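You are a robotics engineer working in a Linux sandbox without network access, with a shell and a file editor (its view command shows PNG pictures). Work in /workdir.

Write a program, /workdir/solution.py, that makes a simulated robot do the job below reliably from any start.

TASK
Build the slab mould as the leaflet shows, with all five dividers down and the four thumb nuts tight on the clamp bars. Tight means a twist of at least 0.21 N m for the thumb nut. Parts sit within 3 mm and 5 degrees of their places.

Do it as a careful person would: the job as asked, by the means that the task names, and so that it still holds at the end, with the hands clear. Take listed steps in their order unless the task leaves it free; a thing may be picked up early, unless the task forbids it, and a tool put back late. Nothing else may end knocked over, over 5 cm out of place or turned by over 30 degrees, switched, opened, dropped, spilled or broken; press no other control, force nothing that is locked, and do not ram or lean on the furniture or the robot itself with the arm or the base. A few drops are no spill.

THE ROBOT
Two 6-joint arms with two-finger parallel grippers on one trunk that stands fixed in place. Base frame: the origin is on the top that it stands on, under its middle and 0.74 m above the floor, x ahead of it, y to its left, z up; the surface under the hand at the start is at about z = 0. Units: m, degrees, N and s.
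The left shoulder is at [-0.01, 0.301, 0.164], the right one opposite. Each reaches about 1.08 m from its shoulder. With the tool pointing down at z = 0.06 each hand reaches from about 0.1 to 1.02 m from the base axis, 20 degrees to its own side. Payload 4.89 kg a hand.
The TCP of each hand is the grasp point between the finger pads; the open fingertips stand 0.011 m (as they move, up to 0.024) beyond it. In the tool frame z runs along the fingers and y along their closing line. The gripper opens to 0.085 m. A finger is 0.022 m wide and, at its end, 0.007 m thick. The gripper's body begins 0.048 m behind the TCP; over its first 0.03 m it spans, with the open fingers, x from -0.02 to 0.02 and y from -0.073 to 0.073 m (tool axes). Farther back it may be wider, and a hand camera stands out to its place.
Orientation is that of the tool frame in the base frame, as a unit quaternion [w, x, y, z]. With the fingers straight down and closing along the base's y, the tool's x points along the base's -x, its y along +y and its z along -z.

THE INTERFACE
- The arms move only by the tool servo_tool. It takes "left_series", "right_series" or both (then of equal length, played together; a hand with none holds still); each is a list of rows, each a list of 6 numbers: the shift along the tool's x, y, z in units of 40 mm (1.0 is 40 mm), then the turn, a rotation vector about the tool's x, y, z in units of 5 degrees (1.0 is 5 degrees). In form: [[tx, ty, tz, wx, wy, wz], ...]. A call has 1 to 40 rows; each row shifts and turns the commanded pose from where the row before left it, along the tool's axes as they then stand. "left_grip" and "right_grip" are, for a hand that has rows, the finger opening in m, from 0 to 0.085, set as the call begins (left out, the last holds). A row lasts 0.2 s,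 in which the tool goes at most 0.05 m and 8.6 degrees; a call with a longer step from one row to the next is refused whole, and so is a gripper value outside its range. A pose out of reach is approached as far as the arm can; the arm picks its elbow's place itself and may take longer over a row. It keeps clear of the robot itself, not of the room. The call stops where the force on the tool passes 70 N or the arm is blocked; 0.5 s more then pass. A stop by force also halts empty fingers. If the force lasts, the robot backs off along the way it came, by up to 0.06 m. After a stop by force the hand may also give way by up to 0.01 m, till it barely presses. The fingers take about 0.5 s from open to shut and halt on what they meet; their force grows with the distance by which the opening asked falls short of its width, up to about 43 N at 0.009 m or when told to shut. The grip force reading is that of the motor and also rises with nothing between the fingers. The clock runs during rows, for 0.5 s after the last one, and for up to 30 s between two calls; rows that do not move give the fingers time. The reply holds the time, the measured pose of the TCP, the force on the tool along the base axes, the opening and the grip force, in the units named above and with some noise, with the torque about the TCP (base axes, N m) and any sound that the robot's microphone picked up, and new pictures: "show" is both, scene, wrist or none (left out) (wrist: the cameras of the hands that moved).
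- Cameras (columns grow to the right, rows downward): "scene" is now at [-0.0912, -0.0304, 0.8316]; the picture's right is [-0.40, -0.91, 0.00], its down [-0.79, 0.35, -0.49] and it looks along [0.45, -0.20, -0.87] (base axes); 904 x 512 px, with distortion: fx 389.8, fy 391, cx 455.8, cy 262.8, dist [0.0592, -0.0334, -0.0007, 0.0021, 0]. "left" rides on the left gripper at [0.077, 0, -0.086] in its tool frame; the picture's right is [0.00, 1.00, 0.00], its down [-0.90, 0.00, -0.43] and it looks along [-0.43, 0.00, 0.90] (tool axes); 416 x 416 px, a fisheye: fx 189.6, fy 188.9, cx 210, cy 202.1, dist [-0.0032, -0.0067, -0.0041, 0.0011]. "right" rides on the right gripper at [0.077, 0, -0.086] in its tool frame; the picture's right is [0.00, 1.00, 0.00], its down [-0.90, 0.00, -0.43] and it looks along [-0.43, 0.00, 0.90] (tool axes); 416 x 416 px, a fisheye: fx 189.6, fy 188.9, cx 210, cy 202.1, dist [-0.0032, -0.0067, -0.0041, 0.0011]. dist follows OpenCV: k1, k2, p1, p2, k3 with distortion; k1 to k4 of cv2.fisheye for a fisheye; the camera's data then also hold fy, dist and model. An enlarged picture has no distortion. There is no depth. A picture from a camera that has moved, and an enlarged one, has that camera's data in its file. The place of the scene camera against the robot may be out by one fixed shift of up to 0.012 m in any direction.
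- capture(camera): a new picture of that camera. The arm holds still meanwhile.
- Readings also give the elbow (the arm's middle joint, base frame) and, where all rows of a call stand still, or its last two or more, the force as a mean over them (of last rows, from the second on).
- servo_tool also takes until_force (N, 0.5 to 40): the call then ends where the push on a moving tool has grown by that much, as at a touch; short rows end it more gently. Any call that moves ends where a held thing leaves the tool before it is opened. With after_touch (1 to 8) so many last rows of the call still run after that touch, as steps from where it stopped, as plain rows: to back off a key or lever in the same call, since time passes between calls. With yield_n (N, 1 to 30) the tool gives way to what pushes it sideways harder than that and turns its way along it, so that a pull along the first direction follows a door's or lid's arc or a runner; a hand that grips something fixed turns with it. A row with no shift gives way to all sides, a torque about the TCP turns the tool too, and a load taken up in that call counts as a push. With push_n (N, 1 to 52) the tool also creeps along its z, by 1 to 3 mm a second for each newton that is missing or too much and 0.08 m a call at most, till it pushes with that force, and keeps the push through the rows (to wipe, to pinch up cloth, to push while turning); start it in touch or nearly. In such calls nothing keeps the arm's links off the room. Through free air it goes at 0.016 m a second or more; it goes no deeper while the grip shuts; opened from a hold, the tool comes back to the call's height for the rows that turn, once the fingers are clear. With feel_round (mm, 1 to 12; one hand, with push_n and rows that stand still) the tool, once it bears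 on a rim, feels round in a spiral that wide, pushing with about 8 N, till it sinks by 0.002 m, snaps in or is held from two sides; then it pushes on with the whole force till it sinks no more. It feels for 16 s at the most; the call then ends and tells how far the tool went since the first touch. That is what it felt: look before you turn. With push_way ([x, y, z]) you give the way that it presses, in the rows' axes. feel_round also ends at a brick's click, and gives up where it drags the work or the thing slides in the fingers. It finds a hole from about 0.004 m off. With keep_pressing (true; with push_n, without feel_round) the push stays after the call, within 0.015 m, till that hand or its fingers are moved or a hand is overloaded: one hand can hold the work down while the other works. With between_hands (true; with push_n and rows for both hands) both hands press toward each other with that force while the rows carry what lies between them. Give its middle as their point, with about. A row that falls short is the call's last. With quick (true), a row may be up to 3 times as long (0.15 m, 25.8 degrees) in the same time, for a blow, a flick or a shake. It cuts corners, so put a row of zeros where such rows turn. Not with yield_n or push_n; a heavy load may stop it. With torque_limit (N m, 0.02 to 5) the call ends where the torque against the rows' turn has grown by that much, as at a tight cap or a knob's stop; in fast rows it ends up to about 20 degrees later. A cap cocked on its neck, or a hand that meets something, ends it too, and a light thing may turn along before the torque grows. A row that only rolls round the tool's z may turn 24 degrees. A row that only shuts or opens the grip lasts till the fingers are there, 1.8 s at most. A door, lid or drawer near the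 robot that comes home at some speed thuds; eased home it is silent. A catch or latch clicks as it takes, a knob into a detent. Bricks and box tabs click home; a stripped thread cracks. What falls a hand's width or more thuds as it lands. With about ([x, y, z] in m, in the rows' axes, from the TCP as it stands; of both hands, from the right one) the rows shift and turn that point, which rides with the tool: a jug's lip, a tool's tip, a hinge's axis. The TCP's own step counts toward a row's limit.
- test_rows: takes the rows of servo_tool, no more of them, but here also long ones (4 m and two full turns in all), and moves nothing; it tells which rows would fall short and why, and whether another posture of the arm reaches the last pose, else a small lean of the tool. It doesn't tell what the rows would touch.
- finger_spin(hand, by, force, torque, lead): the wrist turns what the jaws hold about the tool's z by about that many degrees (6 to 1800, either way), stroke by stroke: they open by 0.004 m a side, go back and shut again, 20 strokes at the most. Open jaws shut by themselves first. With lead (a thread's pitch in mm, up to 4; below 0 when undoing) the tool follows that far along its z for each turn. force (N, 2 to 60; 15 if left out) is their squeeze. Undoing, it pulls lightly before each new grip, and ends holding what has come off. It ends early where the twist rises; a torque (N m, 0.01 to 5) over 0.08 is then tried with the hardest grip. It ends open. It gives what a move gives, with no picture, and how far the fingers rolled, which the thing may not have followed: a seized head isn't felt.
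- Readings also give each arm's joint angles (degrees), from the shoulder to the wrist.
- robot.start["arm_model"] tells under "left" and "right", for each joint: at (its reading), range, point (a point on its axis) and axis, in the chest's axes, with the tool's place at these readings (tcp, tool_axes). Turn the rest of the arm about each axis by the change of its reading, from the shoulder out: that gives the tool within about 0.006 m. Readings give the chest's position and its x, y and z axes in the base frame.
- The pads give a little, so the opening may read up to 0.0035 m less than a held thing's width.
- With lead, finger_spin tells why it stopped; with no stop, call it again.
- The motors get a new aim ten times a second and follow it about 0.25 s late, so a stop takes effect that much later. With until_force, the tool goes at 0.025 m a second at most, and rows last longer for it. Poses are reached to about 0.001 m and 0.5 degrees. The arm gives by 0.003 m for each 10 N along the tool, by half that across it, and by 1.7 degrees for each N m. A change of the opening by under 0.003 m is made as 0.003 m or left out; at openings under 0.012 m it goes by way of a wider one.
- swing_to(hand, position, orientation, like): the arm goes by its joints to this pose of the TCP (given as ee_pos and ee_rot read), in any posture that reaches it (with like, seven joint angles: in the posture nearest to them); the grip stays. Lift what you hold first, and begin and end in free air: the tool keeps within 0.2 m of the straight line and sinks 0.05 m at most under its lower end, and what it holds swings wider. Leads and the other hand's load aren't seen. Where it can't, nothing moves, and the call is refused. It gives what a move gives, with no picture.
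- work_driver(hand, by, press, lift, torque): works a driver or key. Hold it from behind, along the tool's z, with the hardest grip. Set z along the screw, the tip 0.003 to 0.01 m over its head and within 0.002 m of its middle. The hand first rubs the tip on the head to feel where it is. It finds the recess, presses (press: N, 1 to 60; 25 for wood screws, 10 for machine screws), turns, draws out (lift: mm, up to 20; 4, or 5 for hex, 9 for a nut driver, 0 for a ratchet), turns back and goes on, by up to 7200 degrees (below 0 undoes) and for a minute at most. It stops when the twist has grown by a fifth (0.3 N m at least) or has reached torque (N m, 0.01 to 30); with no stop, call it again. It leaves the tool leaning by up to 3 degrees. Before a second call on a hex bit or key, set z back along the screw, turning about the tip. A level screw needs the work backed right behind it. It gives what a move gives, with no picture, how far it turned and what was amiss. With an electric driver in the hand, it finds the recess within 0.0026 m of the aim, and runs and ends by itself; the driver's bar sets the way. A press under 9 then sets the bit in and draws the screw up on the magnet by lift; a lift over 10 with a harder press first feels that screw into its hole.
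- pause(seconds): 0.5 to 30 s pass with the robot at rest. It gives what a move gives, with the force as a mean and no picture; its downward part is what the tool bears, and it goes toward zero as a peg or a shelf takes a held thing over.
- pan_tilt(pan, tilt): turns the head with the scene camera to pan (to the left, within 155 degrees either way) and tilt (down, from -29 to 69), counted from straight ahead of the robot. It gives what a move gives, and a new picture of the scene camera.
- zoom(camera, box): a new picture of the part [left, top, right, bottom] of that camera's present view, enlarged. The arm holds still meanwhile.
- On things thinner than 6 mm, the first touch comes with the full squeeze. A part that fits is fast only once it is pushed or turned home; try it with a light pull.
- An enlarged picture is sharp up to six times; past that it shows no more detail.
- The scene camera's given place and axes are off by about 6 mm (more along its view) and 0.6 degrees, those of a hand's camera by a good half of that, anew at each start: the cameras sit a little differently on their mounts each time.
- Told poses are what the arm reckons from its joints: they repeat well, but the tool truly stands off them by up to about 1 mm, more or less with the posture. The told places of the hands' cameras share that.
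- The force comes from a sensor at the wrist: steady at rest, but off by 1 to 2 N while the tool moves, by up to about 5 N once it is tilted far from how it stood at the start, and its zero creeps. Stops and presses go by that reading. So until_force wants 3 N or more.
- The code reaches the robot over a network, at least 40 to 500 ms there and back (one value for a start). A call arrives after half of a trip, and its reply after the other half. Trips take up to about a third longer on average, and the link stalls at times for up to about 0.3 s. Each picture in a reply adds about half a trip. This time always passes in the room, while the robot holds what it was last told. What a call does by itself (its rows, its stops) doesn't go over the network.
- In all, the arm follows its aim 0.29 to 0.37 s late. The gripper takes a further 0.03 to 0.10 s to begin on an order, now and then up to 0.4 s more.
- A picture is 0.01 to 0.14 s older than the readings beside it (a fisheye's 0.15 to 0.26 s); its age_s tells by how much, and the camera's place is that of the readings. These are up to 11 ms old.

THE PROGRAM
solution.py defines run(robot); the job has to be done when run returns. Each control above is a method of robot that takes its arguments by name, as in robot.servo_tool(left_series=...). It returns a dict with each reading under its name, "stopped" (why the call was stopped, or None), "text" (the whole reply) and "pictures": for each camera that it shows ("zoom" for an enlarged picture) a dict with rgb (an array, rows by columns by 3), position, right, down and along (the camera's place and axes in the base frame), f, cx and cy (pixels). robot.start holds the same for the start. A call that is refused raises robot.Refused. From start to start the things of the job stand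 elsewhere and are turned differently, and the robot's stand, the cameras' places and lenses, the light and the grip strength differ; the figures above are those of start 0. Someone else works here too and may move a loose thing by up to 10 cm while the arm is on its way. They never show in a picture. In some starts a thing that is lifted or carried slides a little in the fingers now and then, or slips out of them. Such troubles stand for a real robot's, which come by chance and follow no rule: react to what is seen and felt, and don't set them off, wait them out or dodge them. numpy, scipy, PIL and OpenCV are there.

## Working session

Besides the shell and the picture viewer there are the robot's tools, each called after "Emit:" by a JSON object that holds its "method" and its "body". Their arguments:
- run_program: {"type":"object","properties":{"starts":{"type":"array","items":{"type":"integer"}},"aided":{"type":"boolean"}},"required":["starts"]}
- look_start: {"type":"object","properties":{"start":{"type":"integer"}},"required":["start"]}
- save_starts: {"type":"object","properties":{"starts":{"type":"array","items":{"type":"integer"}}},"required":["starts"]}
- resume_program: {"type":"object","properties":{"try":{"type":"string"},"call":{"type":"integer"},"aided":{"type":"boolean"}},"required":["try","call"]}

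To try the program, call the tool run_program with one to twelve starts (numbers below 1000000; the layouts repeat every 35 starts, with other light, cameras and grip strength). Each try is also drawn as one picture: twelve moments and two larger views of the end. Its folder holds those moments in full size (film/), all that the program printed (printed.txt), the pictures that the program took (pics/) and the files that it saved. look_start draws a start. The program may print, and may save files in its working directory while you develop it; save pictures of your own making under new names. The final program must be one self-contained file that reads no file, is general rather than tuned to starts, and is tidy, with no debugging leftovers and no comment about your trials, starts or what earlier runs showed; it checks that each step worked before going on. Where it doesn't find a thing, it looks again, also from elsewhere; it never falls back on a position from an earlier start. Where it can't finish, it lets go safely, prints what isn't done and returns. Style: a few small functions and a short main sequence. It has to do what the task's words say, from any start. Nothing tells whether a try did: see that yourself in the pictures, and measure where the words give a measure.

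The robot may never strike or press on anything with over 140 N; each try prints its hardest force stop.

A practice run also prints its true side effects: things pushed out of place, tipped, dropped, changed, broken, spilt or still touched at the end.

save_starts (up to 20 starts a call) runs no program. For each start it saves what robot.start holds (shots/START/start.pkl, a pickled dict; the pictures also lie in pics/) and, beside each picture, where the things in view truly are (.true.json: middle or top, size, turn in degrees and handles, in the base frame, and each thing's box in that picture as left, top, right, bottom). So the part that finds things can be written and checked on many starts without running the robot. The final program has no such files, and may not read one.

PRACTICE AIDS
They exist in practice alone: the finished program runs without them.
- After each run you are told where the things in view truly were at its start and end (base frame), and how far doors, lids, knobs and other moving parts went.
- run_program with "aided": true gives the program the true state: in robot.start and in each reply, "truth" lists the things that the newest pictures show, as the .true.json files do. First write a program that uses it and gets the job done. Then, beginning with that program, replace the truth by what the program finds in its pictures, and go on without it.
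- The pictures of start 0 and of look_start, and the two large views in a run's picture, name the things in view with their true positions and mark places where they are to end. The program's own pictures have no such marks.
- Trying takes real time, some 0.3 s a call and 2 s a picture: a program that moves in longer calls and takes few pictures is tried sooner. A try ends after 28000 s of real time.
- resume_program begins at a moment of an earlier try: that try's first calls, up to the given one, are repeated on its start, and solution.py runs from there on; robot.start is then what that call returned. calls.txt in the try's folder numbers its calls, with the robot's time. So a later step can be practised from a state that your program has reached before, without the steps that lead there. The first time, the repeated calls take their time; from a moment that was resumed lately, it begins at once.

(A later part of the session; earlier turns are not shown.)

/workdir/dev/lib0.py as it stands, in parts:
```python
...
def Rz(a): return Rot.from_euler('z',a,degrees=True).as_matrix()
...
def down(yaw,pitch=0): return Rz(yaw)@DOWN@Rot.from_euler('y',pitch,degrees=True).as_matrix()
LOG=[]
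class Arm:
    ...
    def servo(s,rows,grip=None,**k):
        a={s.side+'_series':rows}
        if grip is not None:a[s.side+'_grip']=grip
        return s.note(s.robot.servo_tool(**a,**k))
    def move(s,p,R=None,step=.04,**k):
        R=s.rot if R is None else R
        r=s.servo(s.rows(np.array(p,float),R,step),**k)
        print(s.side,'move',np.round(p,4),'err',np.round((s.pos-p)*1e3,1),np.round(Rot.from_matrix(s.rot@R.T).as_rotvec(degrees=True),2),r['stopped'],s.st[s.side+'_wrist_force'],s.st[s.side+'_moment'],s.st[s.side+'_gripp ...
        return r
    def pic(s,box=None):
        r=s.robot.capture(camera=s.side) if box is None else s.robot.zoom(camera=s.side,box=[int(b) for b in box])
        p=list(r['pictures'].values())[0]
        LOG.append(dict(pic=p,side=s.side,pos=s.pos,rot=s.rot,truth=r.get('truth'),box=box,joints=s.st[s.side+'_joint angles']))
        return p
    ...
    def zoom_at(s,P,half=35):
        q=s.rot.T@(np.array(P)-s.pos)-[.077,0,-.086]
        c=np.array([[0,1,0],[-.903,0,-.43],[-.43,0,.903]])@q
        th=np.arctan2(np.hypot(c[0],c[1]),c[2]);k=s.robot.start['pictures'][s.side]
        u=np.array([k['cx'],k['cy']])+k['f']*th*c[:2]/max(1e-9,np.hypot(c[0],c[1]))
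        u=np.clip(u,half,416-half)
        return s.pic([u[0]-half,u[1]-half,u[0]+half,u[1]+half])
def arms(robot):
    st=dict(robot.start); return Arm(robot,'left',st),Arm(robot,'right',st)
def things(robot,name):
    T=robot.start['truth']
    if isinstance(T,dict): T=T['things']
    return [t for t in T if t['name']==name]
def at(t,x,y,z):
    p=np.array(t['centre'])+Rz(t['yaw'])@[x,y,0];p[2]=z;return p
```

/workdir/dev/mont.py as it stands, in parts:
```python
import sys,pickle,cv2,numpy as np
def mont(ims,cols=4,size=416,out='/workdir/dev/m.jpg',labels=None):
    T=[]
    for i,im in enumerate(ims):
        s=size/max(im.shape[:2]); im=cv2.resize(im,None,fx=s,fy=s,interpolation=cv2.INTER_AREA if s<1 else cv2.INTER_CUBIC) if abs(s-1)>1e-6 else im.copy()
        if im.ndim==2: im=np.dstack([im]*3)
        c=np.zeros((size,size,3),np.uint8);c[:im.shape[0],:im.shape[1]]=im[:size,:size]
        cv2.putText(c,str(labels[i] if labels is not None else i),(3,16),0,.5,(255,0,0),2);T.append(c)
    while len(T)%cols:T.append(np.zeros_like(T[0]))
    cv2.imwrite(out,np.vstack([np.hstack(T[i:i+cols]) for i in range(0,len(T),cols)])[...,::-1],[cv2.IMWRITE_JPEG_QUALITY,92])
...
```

Emit:
{"method": "run_program", "body": {"starts": [0,14,6], "aided": true}}

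```text
start 0: the program ran to its end; ended at 29 s after 21 calls; force stops 0; side effects: none; picture: runs/013_start0/film.png
truly, at the start (base frame, m): slab mould base middle [0.321, -0.245, 0.046], turned -82.0 degrees; side board middle [0.354, -0.039, 0.025], turned -5.0 degrees; end board middle [0.199, 0.049, 0.025], turned -5.0 degrees; clamp bar middle [0.346, -0.649, 0.006], turned -3.0 degrees; side board middle [0.541, 0.018, 0.025], turned 0.0 degrees; end board middle [0.27, 0.095, 0.025], turned 180.0 degrees; clamp bar middle [0.27, -0.707, 0.006], turned -176.0 degrees; long divider middle [0.326, -0.455, 0.028], turned 1.0 degrees; long divider middle [0.326, -0.488, 0.028], turned 1.0 degrees; cross divider middle [0.327, -0.521, 0.028], turned 1.0 degrees; cross divider middle [0.328, -0.554, 0.028], turned 1.0 degrees; cross divider middle [0.328, -0.587, 0.028], turned 1.0 degrees; thumb nut middle [0.604, 0.158, 0.009], turned 44.0 degrees; thumb nut middle [0.399, 0.088, 0.009], turned -107.0 degrees; thumb nut middle [0.506, -0.609, 0.009], turned -79.0 degrees; thumb nut middle [0.636, -0.641, 0.009], turned -128.0 degrees
truly, at the end (base frame, m): slab mould base middle [0.321, -0.245, 0.046], turned -82.0 degrees; side board middle [0.354, -0.039, 0.025], turned -5.0 degrees; end board middle [0.199, 0.049, 0.025], turned -5.0 degrees; clamp bar middle [0.346, -0.649, 0.006], turned -3.0 degrees; side board middle [0.541, 0.018, 0.025], turned 0.0 degrees; end board middle [0.27, 0.095, 0.025], turned 180.0 degrees; clamp bar middle [0.27, -0.707, 0.006], turned -176.0 degrees; long divider middle [0.326, -0.455, 0.028], turned 1.0 degrees; long divider middle [0.326, -0.488, 0.028], turned 1.0 degrees; cross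 divider middle [0.327, -0.521, 0.028], turned 1.0 degrees; cross divider middle [0.328, -0.554, 0.028], turned 1.0 degrees; cross divider middle [0.328, -0.587, 0.028], turned 1.0 degrees; thumb nut middle [0.604, 0.158, 0.009], turned 44.0 degrees; thumb nut middle [0.399, 0.088, 0.009], turned -107.0 degrees; thumb nut middle [0.506, -0.609, 0.009], turned -79.0 degrees; thumb nut middle [0.636, -0.641, 0.009], turned -128.0 degrees

start 14: the program ran to its end; ended at 16 s after 8 calls; force stops 0; side effects: none; picture: runs/013_start14/film.png
truly, at the start (base frame, m): slab mould base middle [0.291, -0.177, 0.046], turned -175.0 degrees; side board middle [0.339, 0.047, 0.025], turned -2.0 degrees; end board middle [0.169, 0.136, 0.025], turned 3.0 degrees; clamp bar middle [0.333, -0.555, 0.006], turned -2.0 degrees; side board middle [0.416, 0.121, 0.025], turned 176.0 degrees; end board middle [0.202, 0.206, 0.025], turned 157.0 degrees; clamp bar middle [0.331, -0.636, 0.006], turned -178.0 degrees; long divider middle [0.308, -0.357, 0.028], turned -3.0 degrees; long divider middle [0.306, -0.389, 0.028], turned -3.0 degrees; cross divider middle [0.304, -0.422, 0.028], turned -3.0 degrees; cross divider middle [0.302, -0.455, 0.028], turned -3.0 degrees; cross divider middle [0.3, -0.488, 0.028], turned -3.0 degrees; thumb nut middle [0.508, 0.184, 0.009], turned 36.0 degrees; thumb nut middle [0.432, 0.183, 0.009], turned 59.0 degrees; thumb nut middle [0.433, -0.47, 0.009], turned -127.0 degrees; thumb nut middle [0.548, -0.43, 0.009], turned 123.0 degrees
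truly, at the end (base frame, m): slab mould base middle [0.306, -0.188, 0.046], turned -169.0 degrees; side board middle [0.339, 0.047, 0.025], turned -2.0 degrees; end board middle [0.169, 0.136, 0.025], turned 3.0 degrees; clamp bar middle [0.333, -0.555, 0.006], turned -2.0 degrees; side board middle [0.416, 0.121, 0.025], turned 176.0 degrees; end board middle [0.202, 0.206, 0.025], turned 157.0 degrees; clamp bar middle [0.331, -0.636, 0.006], turned -178.0 degrees; long divider middle [0.308, -0.357, 0.028], turned -3.0 degrees; long divider middle [0.306, -0.389, 0.028], turned -3.0 degrees; cross divider middle [0.304, -0.422, 0.028], turned -3.0 degrees; cross divider middle [0.302, -0.455, 0.028], turned -3.0 degrees; cross divider middle [0.3, -0.488, 0.028], turned -3.0 degrees; thumb nut middle [0.508, 0.184, 0.009], turned 36.0 degrees; thumb nut middle [0.432, 0.183, 0.009], turned 59.0 degrees; thumb nut middle [0.433, -0.47, 0.009], turned -127.0 degrees; thumb nut middle [0.548, -0.43, 0.009], turned 123.0 degrees

start 6: the program ran to its end; ended at 15 s after 8 calls; force stops 0; side effects: none; picture: runs/013_start6/film.png
truly, at the start (base frame, m): slab mould base middle [0.3, -0.175, 0.046], turned 168.0 degrees; side board middle [0.324, 0.027, 0.025], turned 8.0 degrees; end board middle [0.293, 0.181, 0.025], turned -8.0 degrees; clamp bar middle [0.335, -0.54, 0.006], turned 0.0 degrees; side board middle [0.293, 0.117, 0.025], turned -173.0 degrees; end board middle [0.216, 0.25, 0.025], turned -169.0 degrees; clamp bar middle [0.217, -0.598, 0.006], turned 177.0 degrees; long divider middle [0.304, -0.356, 0.028], turned -4.0 degrees; long divider middle [0.302, -0.389, 0.028], turned -4.0 degrees; cross divider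 middle [0.299, -0.422, 0.028], turned -4.0 degrees; cross divider middle [0.297, -0.454, 0.028], turned -4.0 degrees; cross divider middle [0.295, -0.487, 0.028], turned -4.0 degrees; thumb nut middle [0.357, 0.261, 0.009], turned -126.0 degrees; thumb nut middle [0.599, 0.152, 0.009], turned -168.0 degrees; thumb nut middle [0.578, -0.522, 0.009], turned -109.0 degrees; thumb nut middle [0.657, -0.4, 0.009], turned -138.0 degrees
truly, at the end (base frame, m): slab mould base middle [0.3, -0.175, 0.046], turned 168.0 degrees; side board middle [0.324, 0.027, 0.025], turned 8.0 degrees; end board middle [0.293, 0.181, 0.025], turned -8.0 degrees; clamp bar middle [0.335, -0.54, 0.006], turned 0.0 degrees; side board middle [0.293, 0.117, 0.025], turned -173.0 degrees; end board middle [0.216, 0.25, 0.025], turned -169.0 degrees; clamp bar middle [0.217, -0.598, 0.006], turned 177.0 degrees; long divider middle [0.304, -0.356, 0.028], turned -4.0 degrees; long divider middle [0.302, -0.389, 0.028], turned -4.0 degrees; cross divider middle [0.299, -0.422, 0.028], turned -4.0 degrees; cross divider middle [0.297, -0.454, 0.028], turned -4.0 degrees; cross divider middle [0.295, -0.487, 0.028], turned -4.0 degrees; thumb nut middle [0.357, 0.261, 0.009], turned -126.0 degrees; thumb nut middle [0.599, 0.152, 0.009], turned -168.0 degrees; thumb nut middle [0.578, -0.522, 0.009], turned -109.0 degrees; thumb nut middle [0.657, -0.4, 0.009], turned -138.0 degrees
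```

```bash
cd /workdir; grep -h '##' runs/013*/o.txt; tail -32 runs/013_start0/o.txt | grep -v '##' | cut -c1-260
```

```text
## -55 None [-81.7, -31.7, 0.0, 119.2, 87.5, 89.9, -81.9] [0.321, -0.245, 0.046] [0.321, -0.245, 0.046]
## 10 None [ 0.3218 -0.2256  0.026 ] [-1.4, -5.3, 9.8] [-0.3, 0.08, 0.01] 0.0859 {'name': 'slab mould base', 'centre': [0.321, -0.245, 0.046], 'size': [0.3, 0.232, 0.092], 'yaw': -82.0, 'tilt': 0, 'foot_top_z': [0.0, 0.092]}
## 20 None [ 0.3402 -0.2237  0.0246] [-9.1, 0.2, 16.8] [-0.11, -0.05, -0.04] 0.0876 {'name': 'slab mould base', 'centre': [0.321, -0.245, 0.046], 'size': [0.3, 0.232, 0.092], 'yaw': -82.0, 'tilt': 0, 'foot_top_z': [0.0, 0.092]}
## 20 None [ 0.3432 -0.2252  0.0236] [0.7, -3.1, 18.2] [-0.21, 0.2, 0.4] 0.0881 {'name': 'slab mould base', 'centre': [0.321, -0.245, 0.046], 'size': [0.3, 0.232, 0.092], 'yaw': -82.0, 'tilt': 0, 'foot_top_z': [0.0, 0.092]}
## {'name': 'slab mould base', 'centre': [0.321, -0.245, 0.046], 'size': [0.3, 0.232, 0.092], 'yaw': -82.0, 'tilt': 0, 'foot_top_z': [0.0, 0.092]}
## -35 None [-61.6, -31.8, 0.0, 119.3, 87.5, 89.8, -61.7] [0.291, -0.177, 0.046] [0.306, -0.188, 0.046]
## -35 None [-61.6, -31.7, 0.0, 119.3, 87.5, 90.0, -61.4] [0.3, -0.175, 0.046] [0.3, -0.175, 0.046]
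right move [ 0.3319 -0.2932  0.3   ] err [-0.6 -0.3  0.3] [-0.34 -0.11  0.  ] None [0.3, -0.1, -0.3] [0.04, 0.04, 0.0] 0.0852 7.3
right move [ 0.3319 -0.2932  0.3   ] err [ 1.3 -0.1 -2.4] [-0.23  0.23 -0.46] None [0.1, 0.0, 0.6] [0.02, 0.01, -0.01] 0.0852 16.1
right move [ 0.321 -0.245  0.15 ] err [-0.3 -0.7  0.3] [-0.23  0.23  0.11] None [0.3, 0.4, 0.2] [-0.04, 0.02, -0.01] 0.0852 17.6
right move [ 0.321 -0.245  0.035] err [0.7 1.1 0.1] [0.34 0.   0.11] None [0.4, 0.1, 0.5] [-0.01, 0.04, 0.01] 0.0852 18.9
right move [ 0.321 -0.245  0.01 ] err [ 0.2  0.4 16.8] [ 0.23 -0.11  0.11] stopped in row 5 (right hand): the force on the tool changed by as much as was asked; the commanded pose now lies on the row's line, as far along as the tool got [0.9, 0.9, 1.5] [-0.07,
time_s: 27.5
left_ee_pos: [0.2995, 0.5998, 0.3807]
left_ee_rot: [0.001, -0.259, 0.966, 0.0]
left_wrist_force: [-0.7, 0.1, 0.8]
left_moment: [0.02, -0.11, -0.01]
left_gripper_width: 0.0852
left_finger_force: 0.1
left_joint angles: [-63.5, -30.2, 0.0, 106.7, 76.6, 89.9, -33.4]
left_elbow: [-0.0292, 0.226, 0.5311]
right_ee_pos: [0.3432, -0.2252, 0.0236]
right_ee_rot: [0.003, 0.06, 0.998, 0.0]
right_wrist_force: [0.7, -3.1, 18.2]
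right_moment: [-0.21, 0.2, 0.4]
right_gripper_width: 0.0881
right_finger_force: 6.1
right_joint angles: [11.7, -0.7, 0.0, 146.4, 146.1, 90.1, 18.5]
right_elbow: [0.054, -0.4139, 0.5888]
right joints allow a turn about the tool's z of: [150.0, -190.0]
chest position: [-0.0002, -0.0, 0.164]
chest axes: [[1.0, 0.0, 0.0002], [0.0, 1.0, -0.0001], [-0.0002, 0.0001, 1.0]]
head pan, tilt: [-23.8, 60.3]
right move [ 0.3432 -0.2252  0.1736] err [ -1.6   0.6 -80. ] [ 0.35  0.09 -0.46] stopped in row 3 (right hand): the held thing left the tool; the commanded pose is now the measured one [-0.4, -0.1, -0.6] [0.03, -0.05, -0.02] 0.0852 28.8
```

```bash
cd /workdir
cat > dev/v0.py <<'E'
import numpy as np,cv2,pickle,glob
from scipy.spatial.transform import Rotation as Rot
def proj(p,X):
    c=(np.asarray(X)-p['position'])@np.array([p['right'],p['down'],p['along']]).T
    if p.get('model')=='fisheye':
        r=np.hypot(c[...,0],c[...,1])+1e-12;t=np.arctan2(r,c[...,2]);k=p['dist']
        s=t*(1+k[0]*t**2+k[1]*t**4+k[2]*t**6+k[3]*t**8)/r
        s=np.where(t<1.08,s,1e3)
    else:
        s=1/np.maximum(c[...,2],1e-6)
        if p.get('model')=='radial':
            r2=np.minimum((c[...,0]**2+c[...,1]**2)*s*s,2);s=s*(1+p['dist'][0]*r2+p['dist'][1]*r2*r2)
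    return np.stack([p['f']*c[...,0]*s+p['cx'],p.get('fy',p['f'])*c[...,1]*s+p['cy']],-1)
def plane(p,o,u,v,nu,nv):
    X=np.asarray(o)+np.arange(nu)[None,:,None]*np.asarray(u)+np.arange(nv)[:,None,None]*np.asarray(v)
    m=proj(p,X).astype(np.float32)
    return cv2.remap(p['rgb'],m[...,0],m[...,1],cv2.INTER_LINEAR)
def back(p,uv,z):
    d=np.array([p['right'],p['down'],p['along']]).T@[(uv[0]-p['cx'])/p['f'],(uv[1]-p['cy'])/p['f'],1]
    return p['position']+d*(z-p['position'][2])/d[2]
E
cat > dev/a4.py <<'E'
from v0 import *
rows=[]
for s in(22,3,9):
    L,st=pickle.load(open(f'/workdir/runs/011_start{s}/log.pkl','rb'))
    r=[]
    for i in(0,6):
        y0=L[0]['pos'][1]+.75;y0=round(y0,1)
        im=plane(L[i]['pic'],[.85,y0,0],[0,-.00125,0],[-.00125,0,0],880,680)
        for k in range(11):
            cv2.line(im,(k*80,0),(k*80,680),(255,0,0),1);cv2.putText(im,f'{y0-k*.1:.1f}',(k*80+2,12),0,.4,(255,0,0))
            cv2.line(im,(0,40+k*80),(880,40+k*80),(255,0,0),1);cv2.putText(im,f'{.8-k*.1:.1f}',(2,38+k*80),0,.4,(255,0,0))
        r.append(im);print(s,L[i]['pic']['position'])
    rows.append(np.hstack(r))
cv2.imwrite('/workdir/dev/m.jpg',np.vstack(rows)[...,::-1])
seen={}
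for f in glob.glob('/workdir/runs/0*/log.pkl'):
    L=pickle.load(open(f,'rb'));L=L[0] if isinstance(L,tuple) else L
    for l in L:
        for t in l['truth'] or []:
            if t['name'] not in seen: seen[t['name']]=1;print(f[14:28],t)
E
python3 dev/a4.py
```

```text
22 [ 0.3732 -0.3909  0.4651]
22 [ 0.3736 -0.0607  0.4645]
3 [ 0.3734 -0.3429  0.4651]
3 [ 0.3738 -0.0126  0.4647]
9 [ 0.373  -0.69    0.4653]
9 [ 0.3736 -0.359   0.4655]
011_start3/log {'name': 'slab mould base', 'centre': [0.268, -0.013, 0.046], 'size': [0.3, 0.232, 0.092], 'yaw': -90.0, 'tilt': 0, 'foot_top_z': [0.0, 0.092]}
011_start3/log {'name': 'side board', 'centre': [0.188, 0.198, 0.025], 'size': [0.286, 0.026, 0.05], 'yaw': -8.0, 'tilt': 0, 'foot_top_z': [0.0, 0.05]}
011_start3/log {'name': 'end board', 'centre': [0.298, 0.325, 0.025], 'size': [0.176, 0.012, 0.05], 'yaw': 6.0, 'tilt': 0, 'foot_top_z': [0.0, 0.05]}
011_start3/log {'name': 'clamp bar', 'centre': [0.273, -0.4, 0.006], 'size': [0.226, 0.024, 0.012], 'yaw': 2.0, 'tilt': 0, 'foot_top_z': [0.0, 0.012]}
011_start3/log {'name': 'long divider', 'centre': [0.29, -0.207, 0.028], 'size': [0.24, 0.003, 0.044], 'yaw': -4.0, 'tilt': 0, 'foot_top_z': [0.006, 0.05]}
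011_start3/log {'name': 'cross divider', 'centre': [0.285, -0.273, 0.028], 'size': [0.174, 0.003, 0.044], 'yaw': -4.0, 'tilt': 0, 'foot_top_z': [0.006, 0.05]}
011_start3/log {'name': 'thumb nut', 'centre': [0.437, 0.459, 0.009], 'size': [0.03, 0.03, 0.017], 'yaw': 155.0, 'tilt': 0, 'foot_top_z': [0.0, 0.017]}
011_start26/lo {'name': 'new lavender soap bar', 'centre': [0.22, 0.565, 0.03], 'size': [0.089, 0.025, 0.06], 'yaw': -1.0, 'tilt': 0, 'foot_top_z': [0.0, 0.06]}
011_start26/lo {'name': 'corner post', 'centre': [0.35, 0.04, 0.069], 'size': [0.02, 0.02, 0.126], 'yaw': -90.0, 'tilt': 0, 'foot_top_z': [0.006, 0.132]}
```

View /workdir/dev/m.jpg

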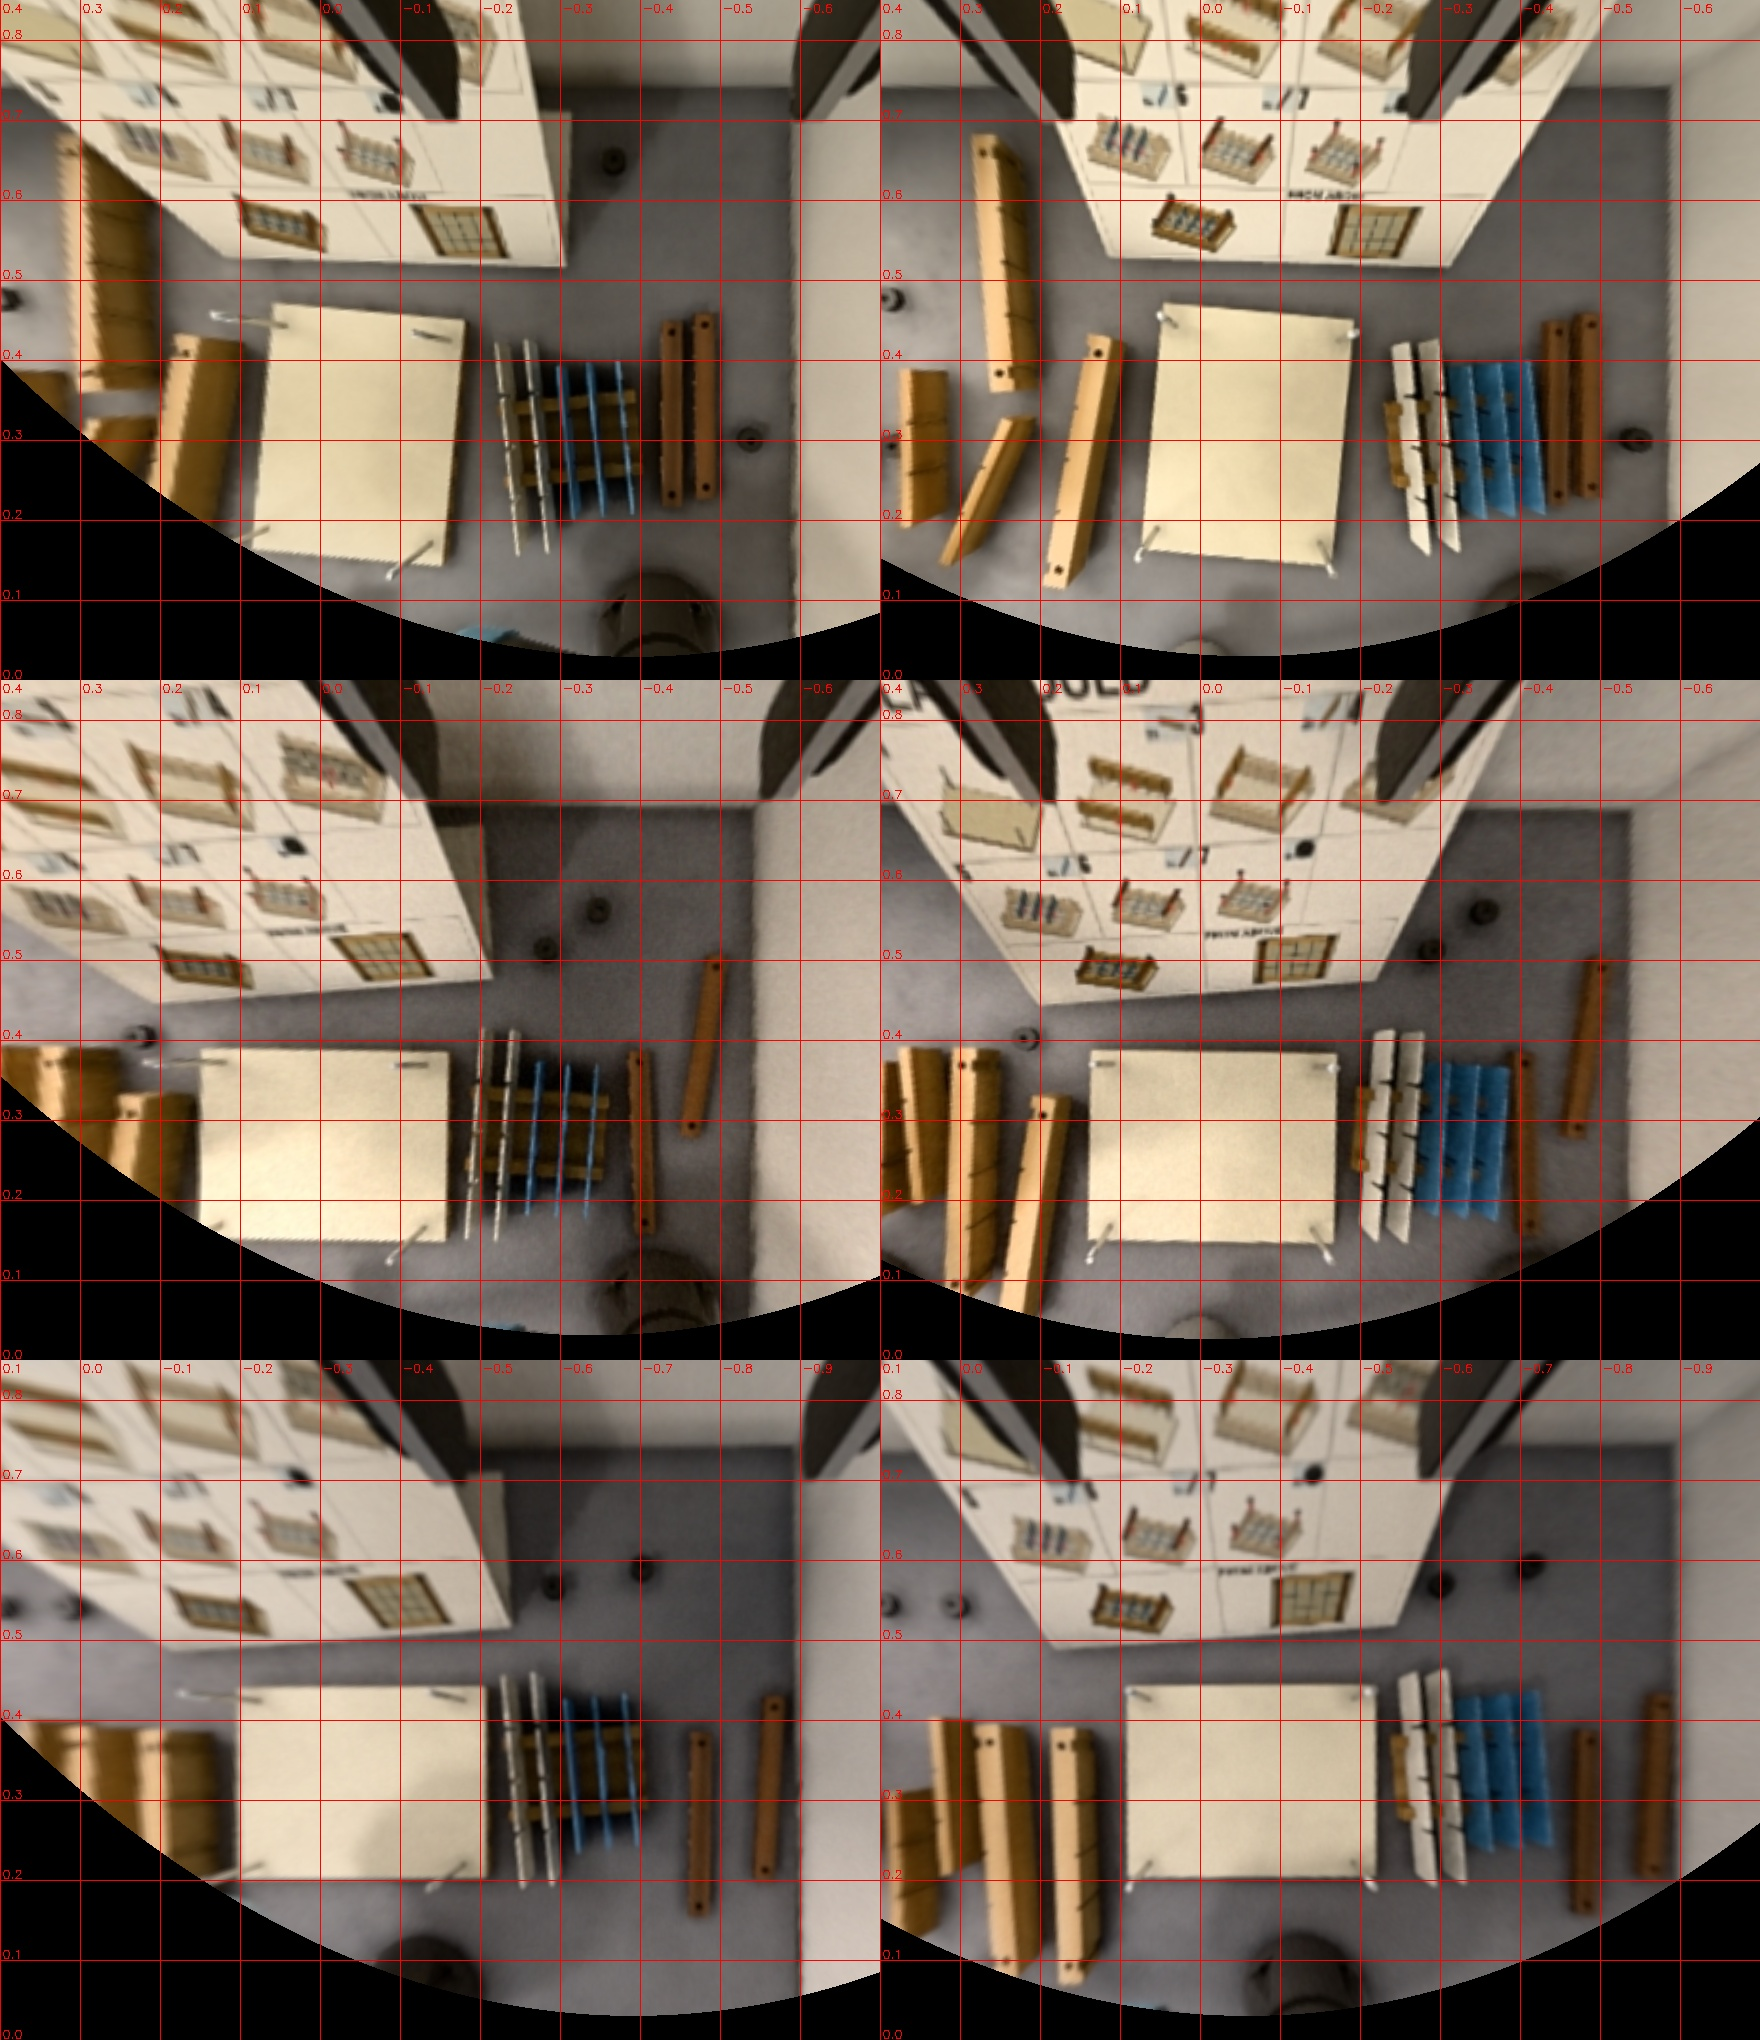

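```bash
cd /workdir
cat dev/lib0.py > solution.py; cat >> solution.py <<'E'
import sys
def run(robot):
    sys.stdout=open('o.txt','w',buffering=1)
    L,R=arms(robot)
    b=things(robot,'slab mould base')[0]
    def views(A,yaws):
        for i,y in enumerate(yaws):
            z=(.24,.16)[i%2]
            A.move(at(b,0,0,z)+Rz(y)@[.04,0,0],down(y));A.servo([[0]*6])
            A.pic()
            for x,yy in((1,1),(1,-1),(-1,1),(-1,-1)):
                P=at(b,x*.14,yy*.106,.03)
                if (Rz(-y)@(P-A.pos))[0]<.05: A.zoom_at(P,50)
            A.pic([70,20,350,260])
    R.move([.35,-.45,.35],down(0))
    views(L,(-140,-70,0,70,130))
    L.move([.35,.2,.3],down(0));L.move([.3,.45,.3],down(0))
    views(R,(-130,-70,0,70,140))
    R.move([.35,-.2,.25],down(0))
    L.move([.35,.1,.21],down(-90,-45))
    R.move([.35,-.2,.25],down(90))
    for g in(.085,.04,.003):
        R.servo([[0]*6],grip=g);L.zoom_at([.35,-.2,.3],60)
    R.move([.35,-.2,.25],down(0));L.zoom_at([.33,-.2,.32],70);L.zoom_at([.3,-.25,.42],130)
    R.move([.5,-.45,.2],down(90));R.move([.5,-.55,.2],down(-90+180,0)@Rot.from_euler('y',35,degrees=True).as_matrix())
    R.move([.5,-.66,.2],step=.003,until_force=4)
    R.move([.5,-.5,.2])
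    pickle.dump((LOG,robot.start),open('log.pkl','wb'))
E
```

```text
(no output)
```

Emit:
{"method": "run_program", "body": {"starts": [22], "aided": true}}

```text
start 22: the program ran to its end; ended at 78 s after 87 calls; force stops 0; side effects: none; picture: runs/014_start22/film.png
truly, at the start (base frame, m): slab mould base middle [0.31, -0.061, 0.046], turned -5.0 degrees; side board middle [0.285, 0.13, 0.025], turned -10.0 degrees; end board middle [0.25, 0.242, 0.025], turned -24.0 degrees; clamp bar middle [0.335, -0.44, 0.006], turned 0.0 degrees; side board middle [0.506, 0.223, 0.025], turned -176.0 degrees; end board middle [0.3, 0.32, 0.025], turned -180.0 degrees; clamp bar middle [0.344, -0.48, 0.006], turned 1.0 degrees; long divider middle [0.298, -0.252, 0.028], turned 6.0 degrees; long divider middle [0.302, -0.285, 0.028], turned 6.0 degrees; cross divider middle [0.305, -0.317, 0.028], turned 6.0 degrees; cross divider middle [0.309, -0.35, 0.028], turned 6.0 degrees; cross divider middle [0.312, -0.383, 0.028], turned 6.0 degrees; thumb nut middle [0.475, 0.377, 0.009], turned -60.0 degrees; thumb nut middle [0.296, 0.368, 0.009], turned 113.0 degrees; thumb nut middle [0.642, -0.369, 0.009], turned -166.0 degrees; thumb nut middle [0.303, -0.535, 0.009], turned 53.0 degrees
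truly, at the end (base frame, m): slab mould base middle [0.31, -0.061, 0.046], turned -5.0 degrees; side board middle [0.285, 0.13, 0.025], turned -10.0 degrees; end board middle [0.25, 0.242, 0.025], turned -24.0 degrees; clamp bar middle [0.335, -0.44, 0.006], turned 0.0 degrees; side board middle [0.506, 0.223, 0.025], turned -176.0 degrees; end board middle [0.3, 0.32, 0.025], turned -180.0 degrees; clamp bar middle [0.344, -0.48, 0.006], turned 1.0 degrees; long divider middle [0.298, -0.252, 0.028], turned 6.0 degrees; long divider middle [0.302, -0.285, 0.028], turned 6.0 degrees; cross divider middle [0.305, -0.317, 0.028], turned 6.0 degrees; cross divider middle [0.309, -0.35, 0.028], turned 6.0 degrees; cross divider middle [0.312, -0.383, 0.028], turned 6.0 degrees; thumb nut middle [0.475, 0.377, 0.009], turned -60.0 degrees; thumb nut middle [0.296, 0.368, 0.009], turned 113.0 degrees; thumb nut middle [0.642, -0.369, 0.009], turned -166.0 degrees; thumb nut middle [0.303, -0.535, 0.009], turned 53.0 degrees
```

```bash
cd /workdir; tail -9 runs/014*/o.txt | cut -c1-250; grep -c stopped runs/014*/o.txt; python3 -c "
import pickle,glob
from dev.mont import *
from dev.v0 import *
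L,st=pickle.load(open(glob.glob('runs/014*/log.pkl')[0],'rb'))
ims=[]
for l in L[-5:-1]:
    im=plane(l['pic'],[.22,-.2,.25+.2],[.0005,0,0],[0,0,-.0005],480,480)
    im=(255*(im/255)**.6).astype(np.uint8)
    for k in range(12):
        cv2.line(im,(k*40+20,0),(k*40+20,480),(255,0,0) if k!=6 else (0,255,0),1);cv2.line(im,(0,k*40),(480,k*40),(255,0,0) if k!=10 else (0,255,0),1)
    ims.append(im)
mont(ims+[L[-1]['pic']['rgb'],L[3]['pic']['rgb']],3,480)
"
```

```text
right move [ 0.2794 -0.0353  0.24  ] err [ 0.2  0.7 -0.5] [-0.37 -0.35  0.12] None [-0.2, -0.1, -0.4] [0.01, 0.01, -0.01] 0.0851 49.5
right move [ 0.35 -0.2   0.25] err [-0.1 -0.4 -0.5] [ 0.23 -0.11 -0.11] None [0.0, -0.2, 0.0] [0.0, 0.02, -0.02] 0.0851 55.3
left move [0.35 0.1  0.21] err [-0.6  0.   0.1] [ 0.18  0.04 -0.11] None [0.5, 1.8, -3.5] [-0.55, 0.04, -0.07] 0.0851 58.7
right move [ 0.35 -0.2   0.25] err [ 0.  -0.2  0. ] [0.16 0.16 0.08] None [-0.4, -0.3, -0.5] [0.05, -0.01, 0.03] 0.0851 61.8
right move [ 0.35 -0.2   0.25] err [ 0.1 -0.2  0.3] [-0.11  0.11  0.  ] None [0.1, -0.2, 0.2] [0.04, 0.04, -0.01] 0.0039 68.7
right move [ 0.5  -0.45  0.2 ] err [-0.1 -0.2  0.5] [0.   0.16 0.08] None [0.0, -0.1, -0.3] [0.0, 0.02, 0.0] 0.0039 72.1
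right move [ 0.5  -0.55  0.2 ] err [-0.7  0.1 -0.2] [ 0.2  -0.13 -0.13] None [0.4, -0.6, 0.4] [0.11, 0.1, 0.01] 0.0039 73.9
right move [ 0.5  -0.66  0.2 ] err [-0.7 83.2 -0.2] [-0.36  0.16 -0.05] stopped in row 11 (right hand): the force on the tool changed by as much as was asked; the commanded pose now lies on the row's line, as far along as the tool got [0.6, -0.2, -0.
right move [ 0.5 -0.5  0.2] err [ 0.4 -0.4  0.1] [ 0.08 -0.08  0.02] None [0.5, -1.0, 0.0] [0.15, 0.1, -0.02] 0.0039 77.9
1
```

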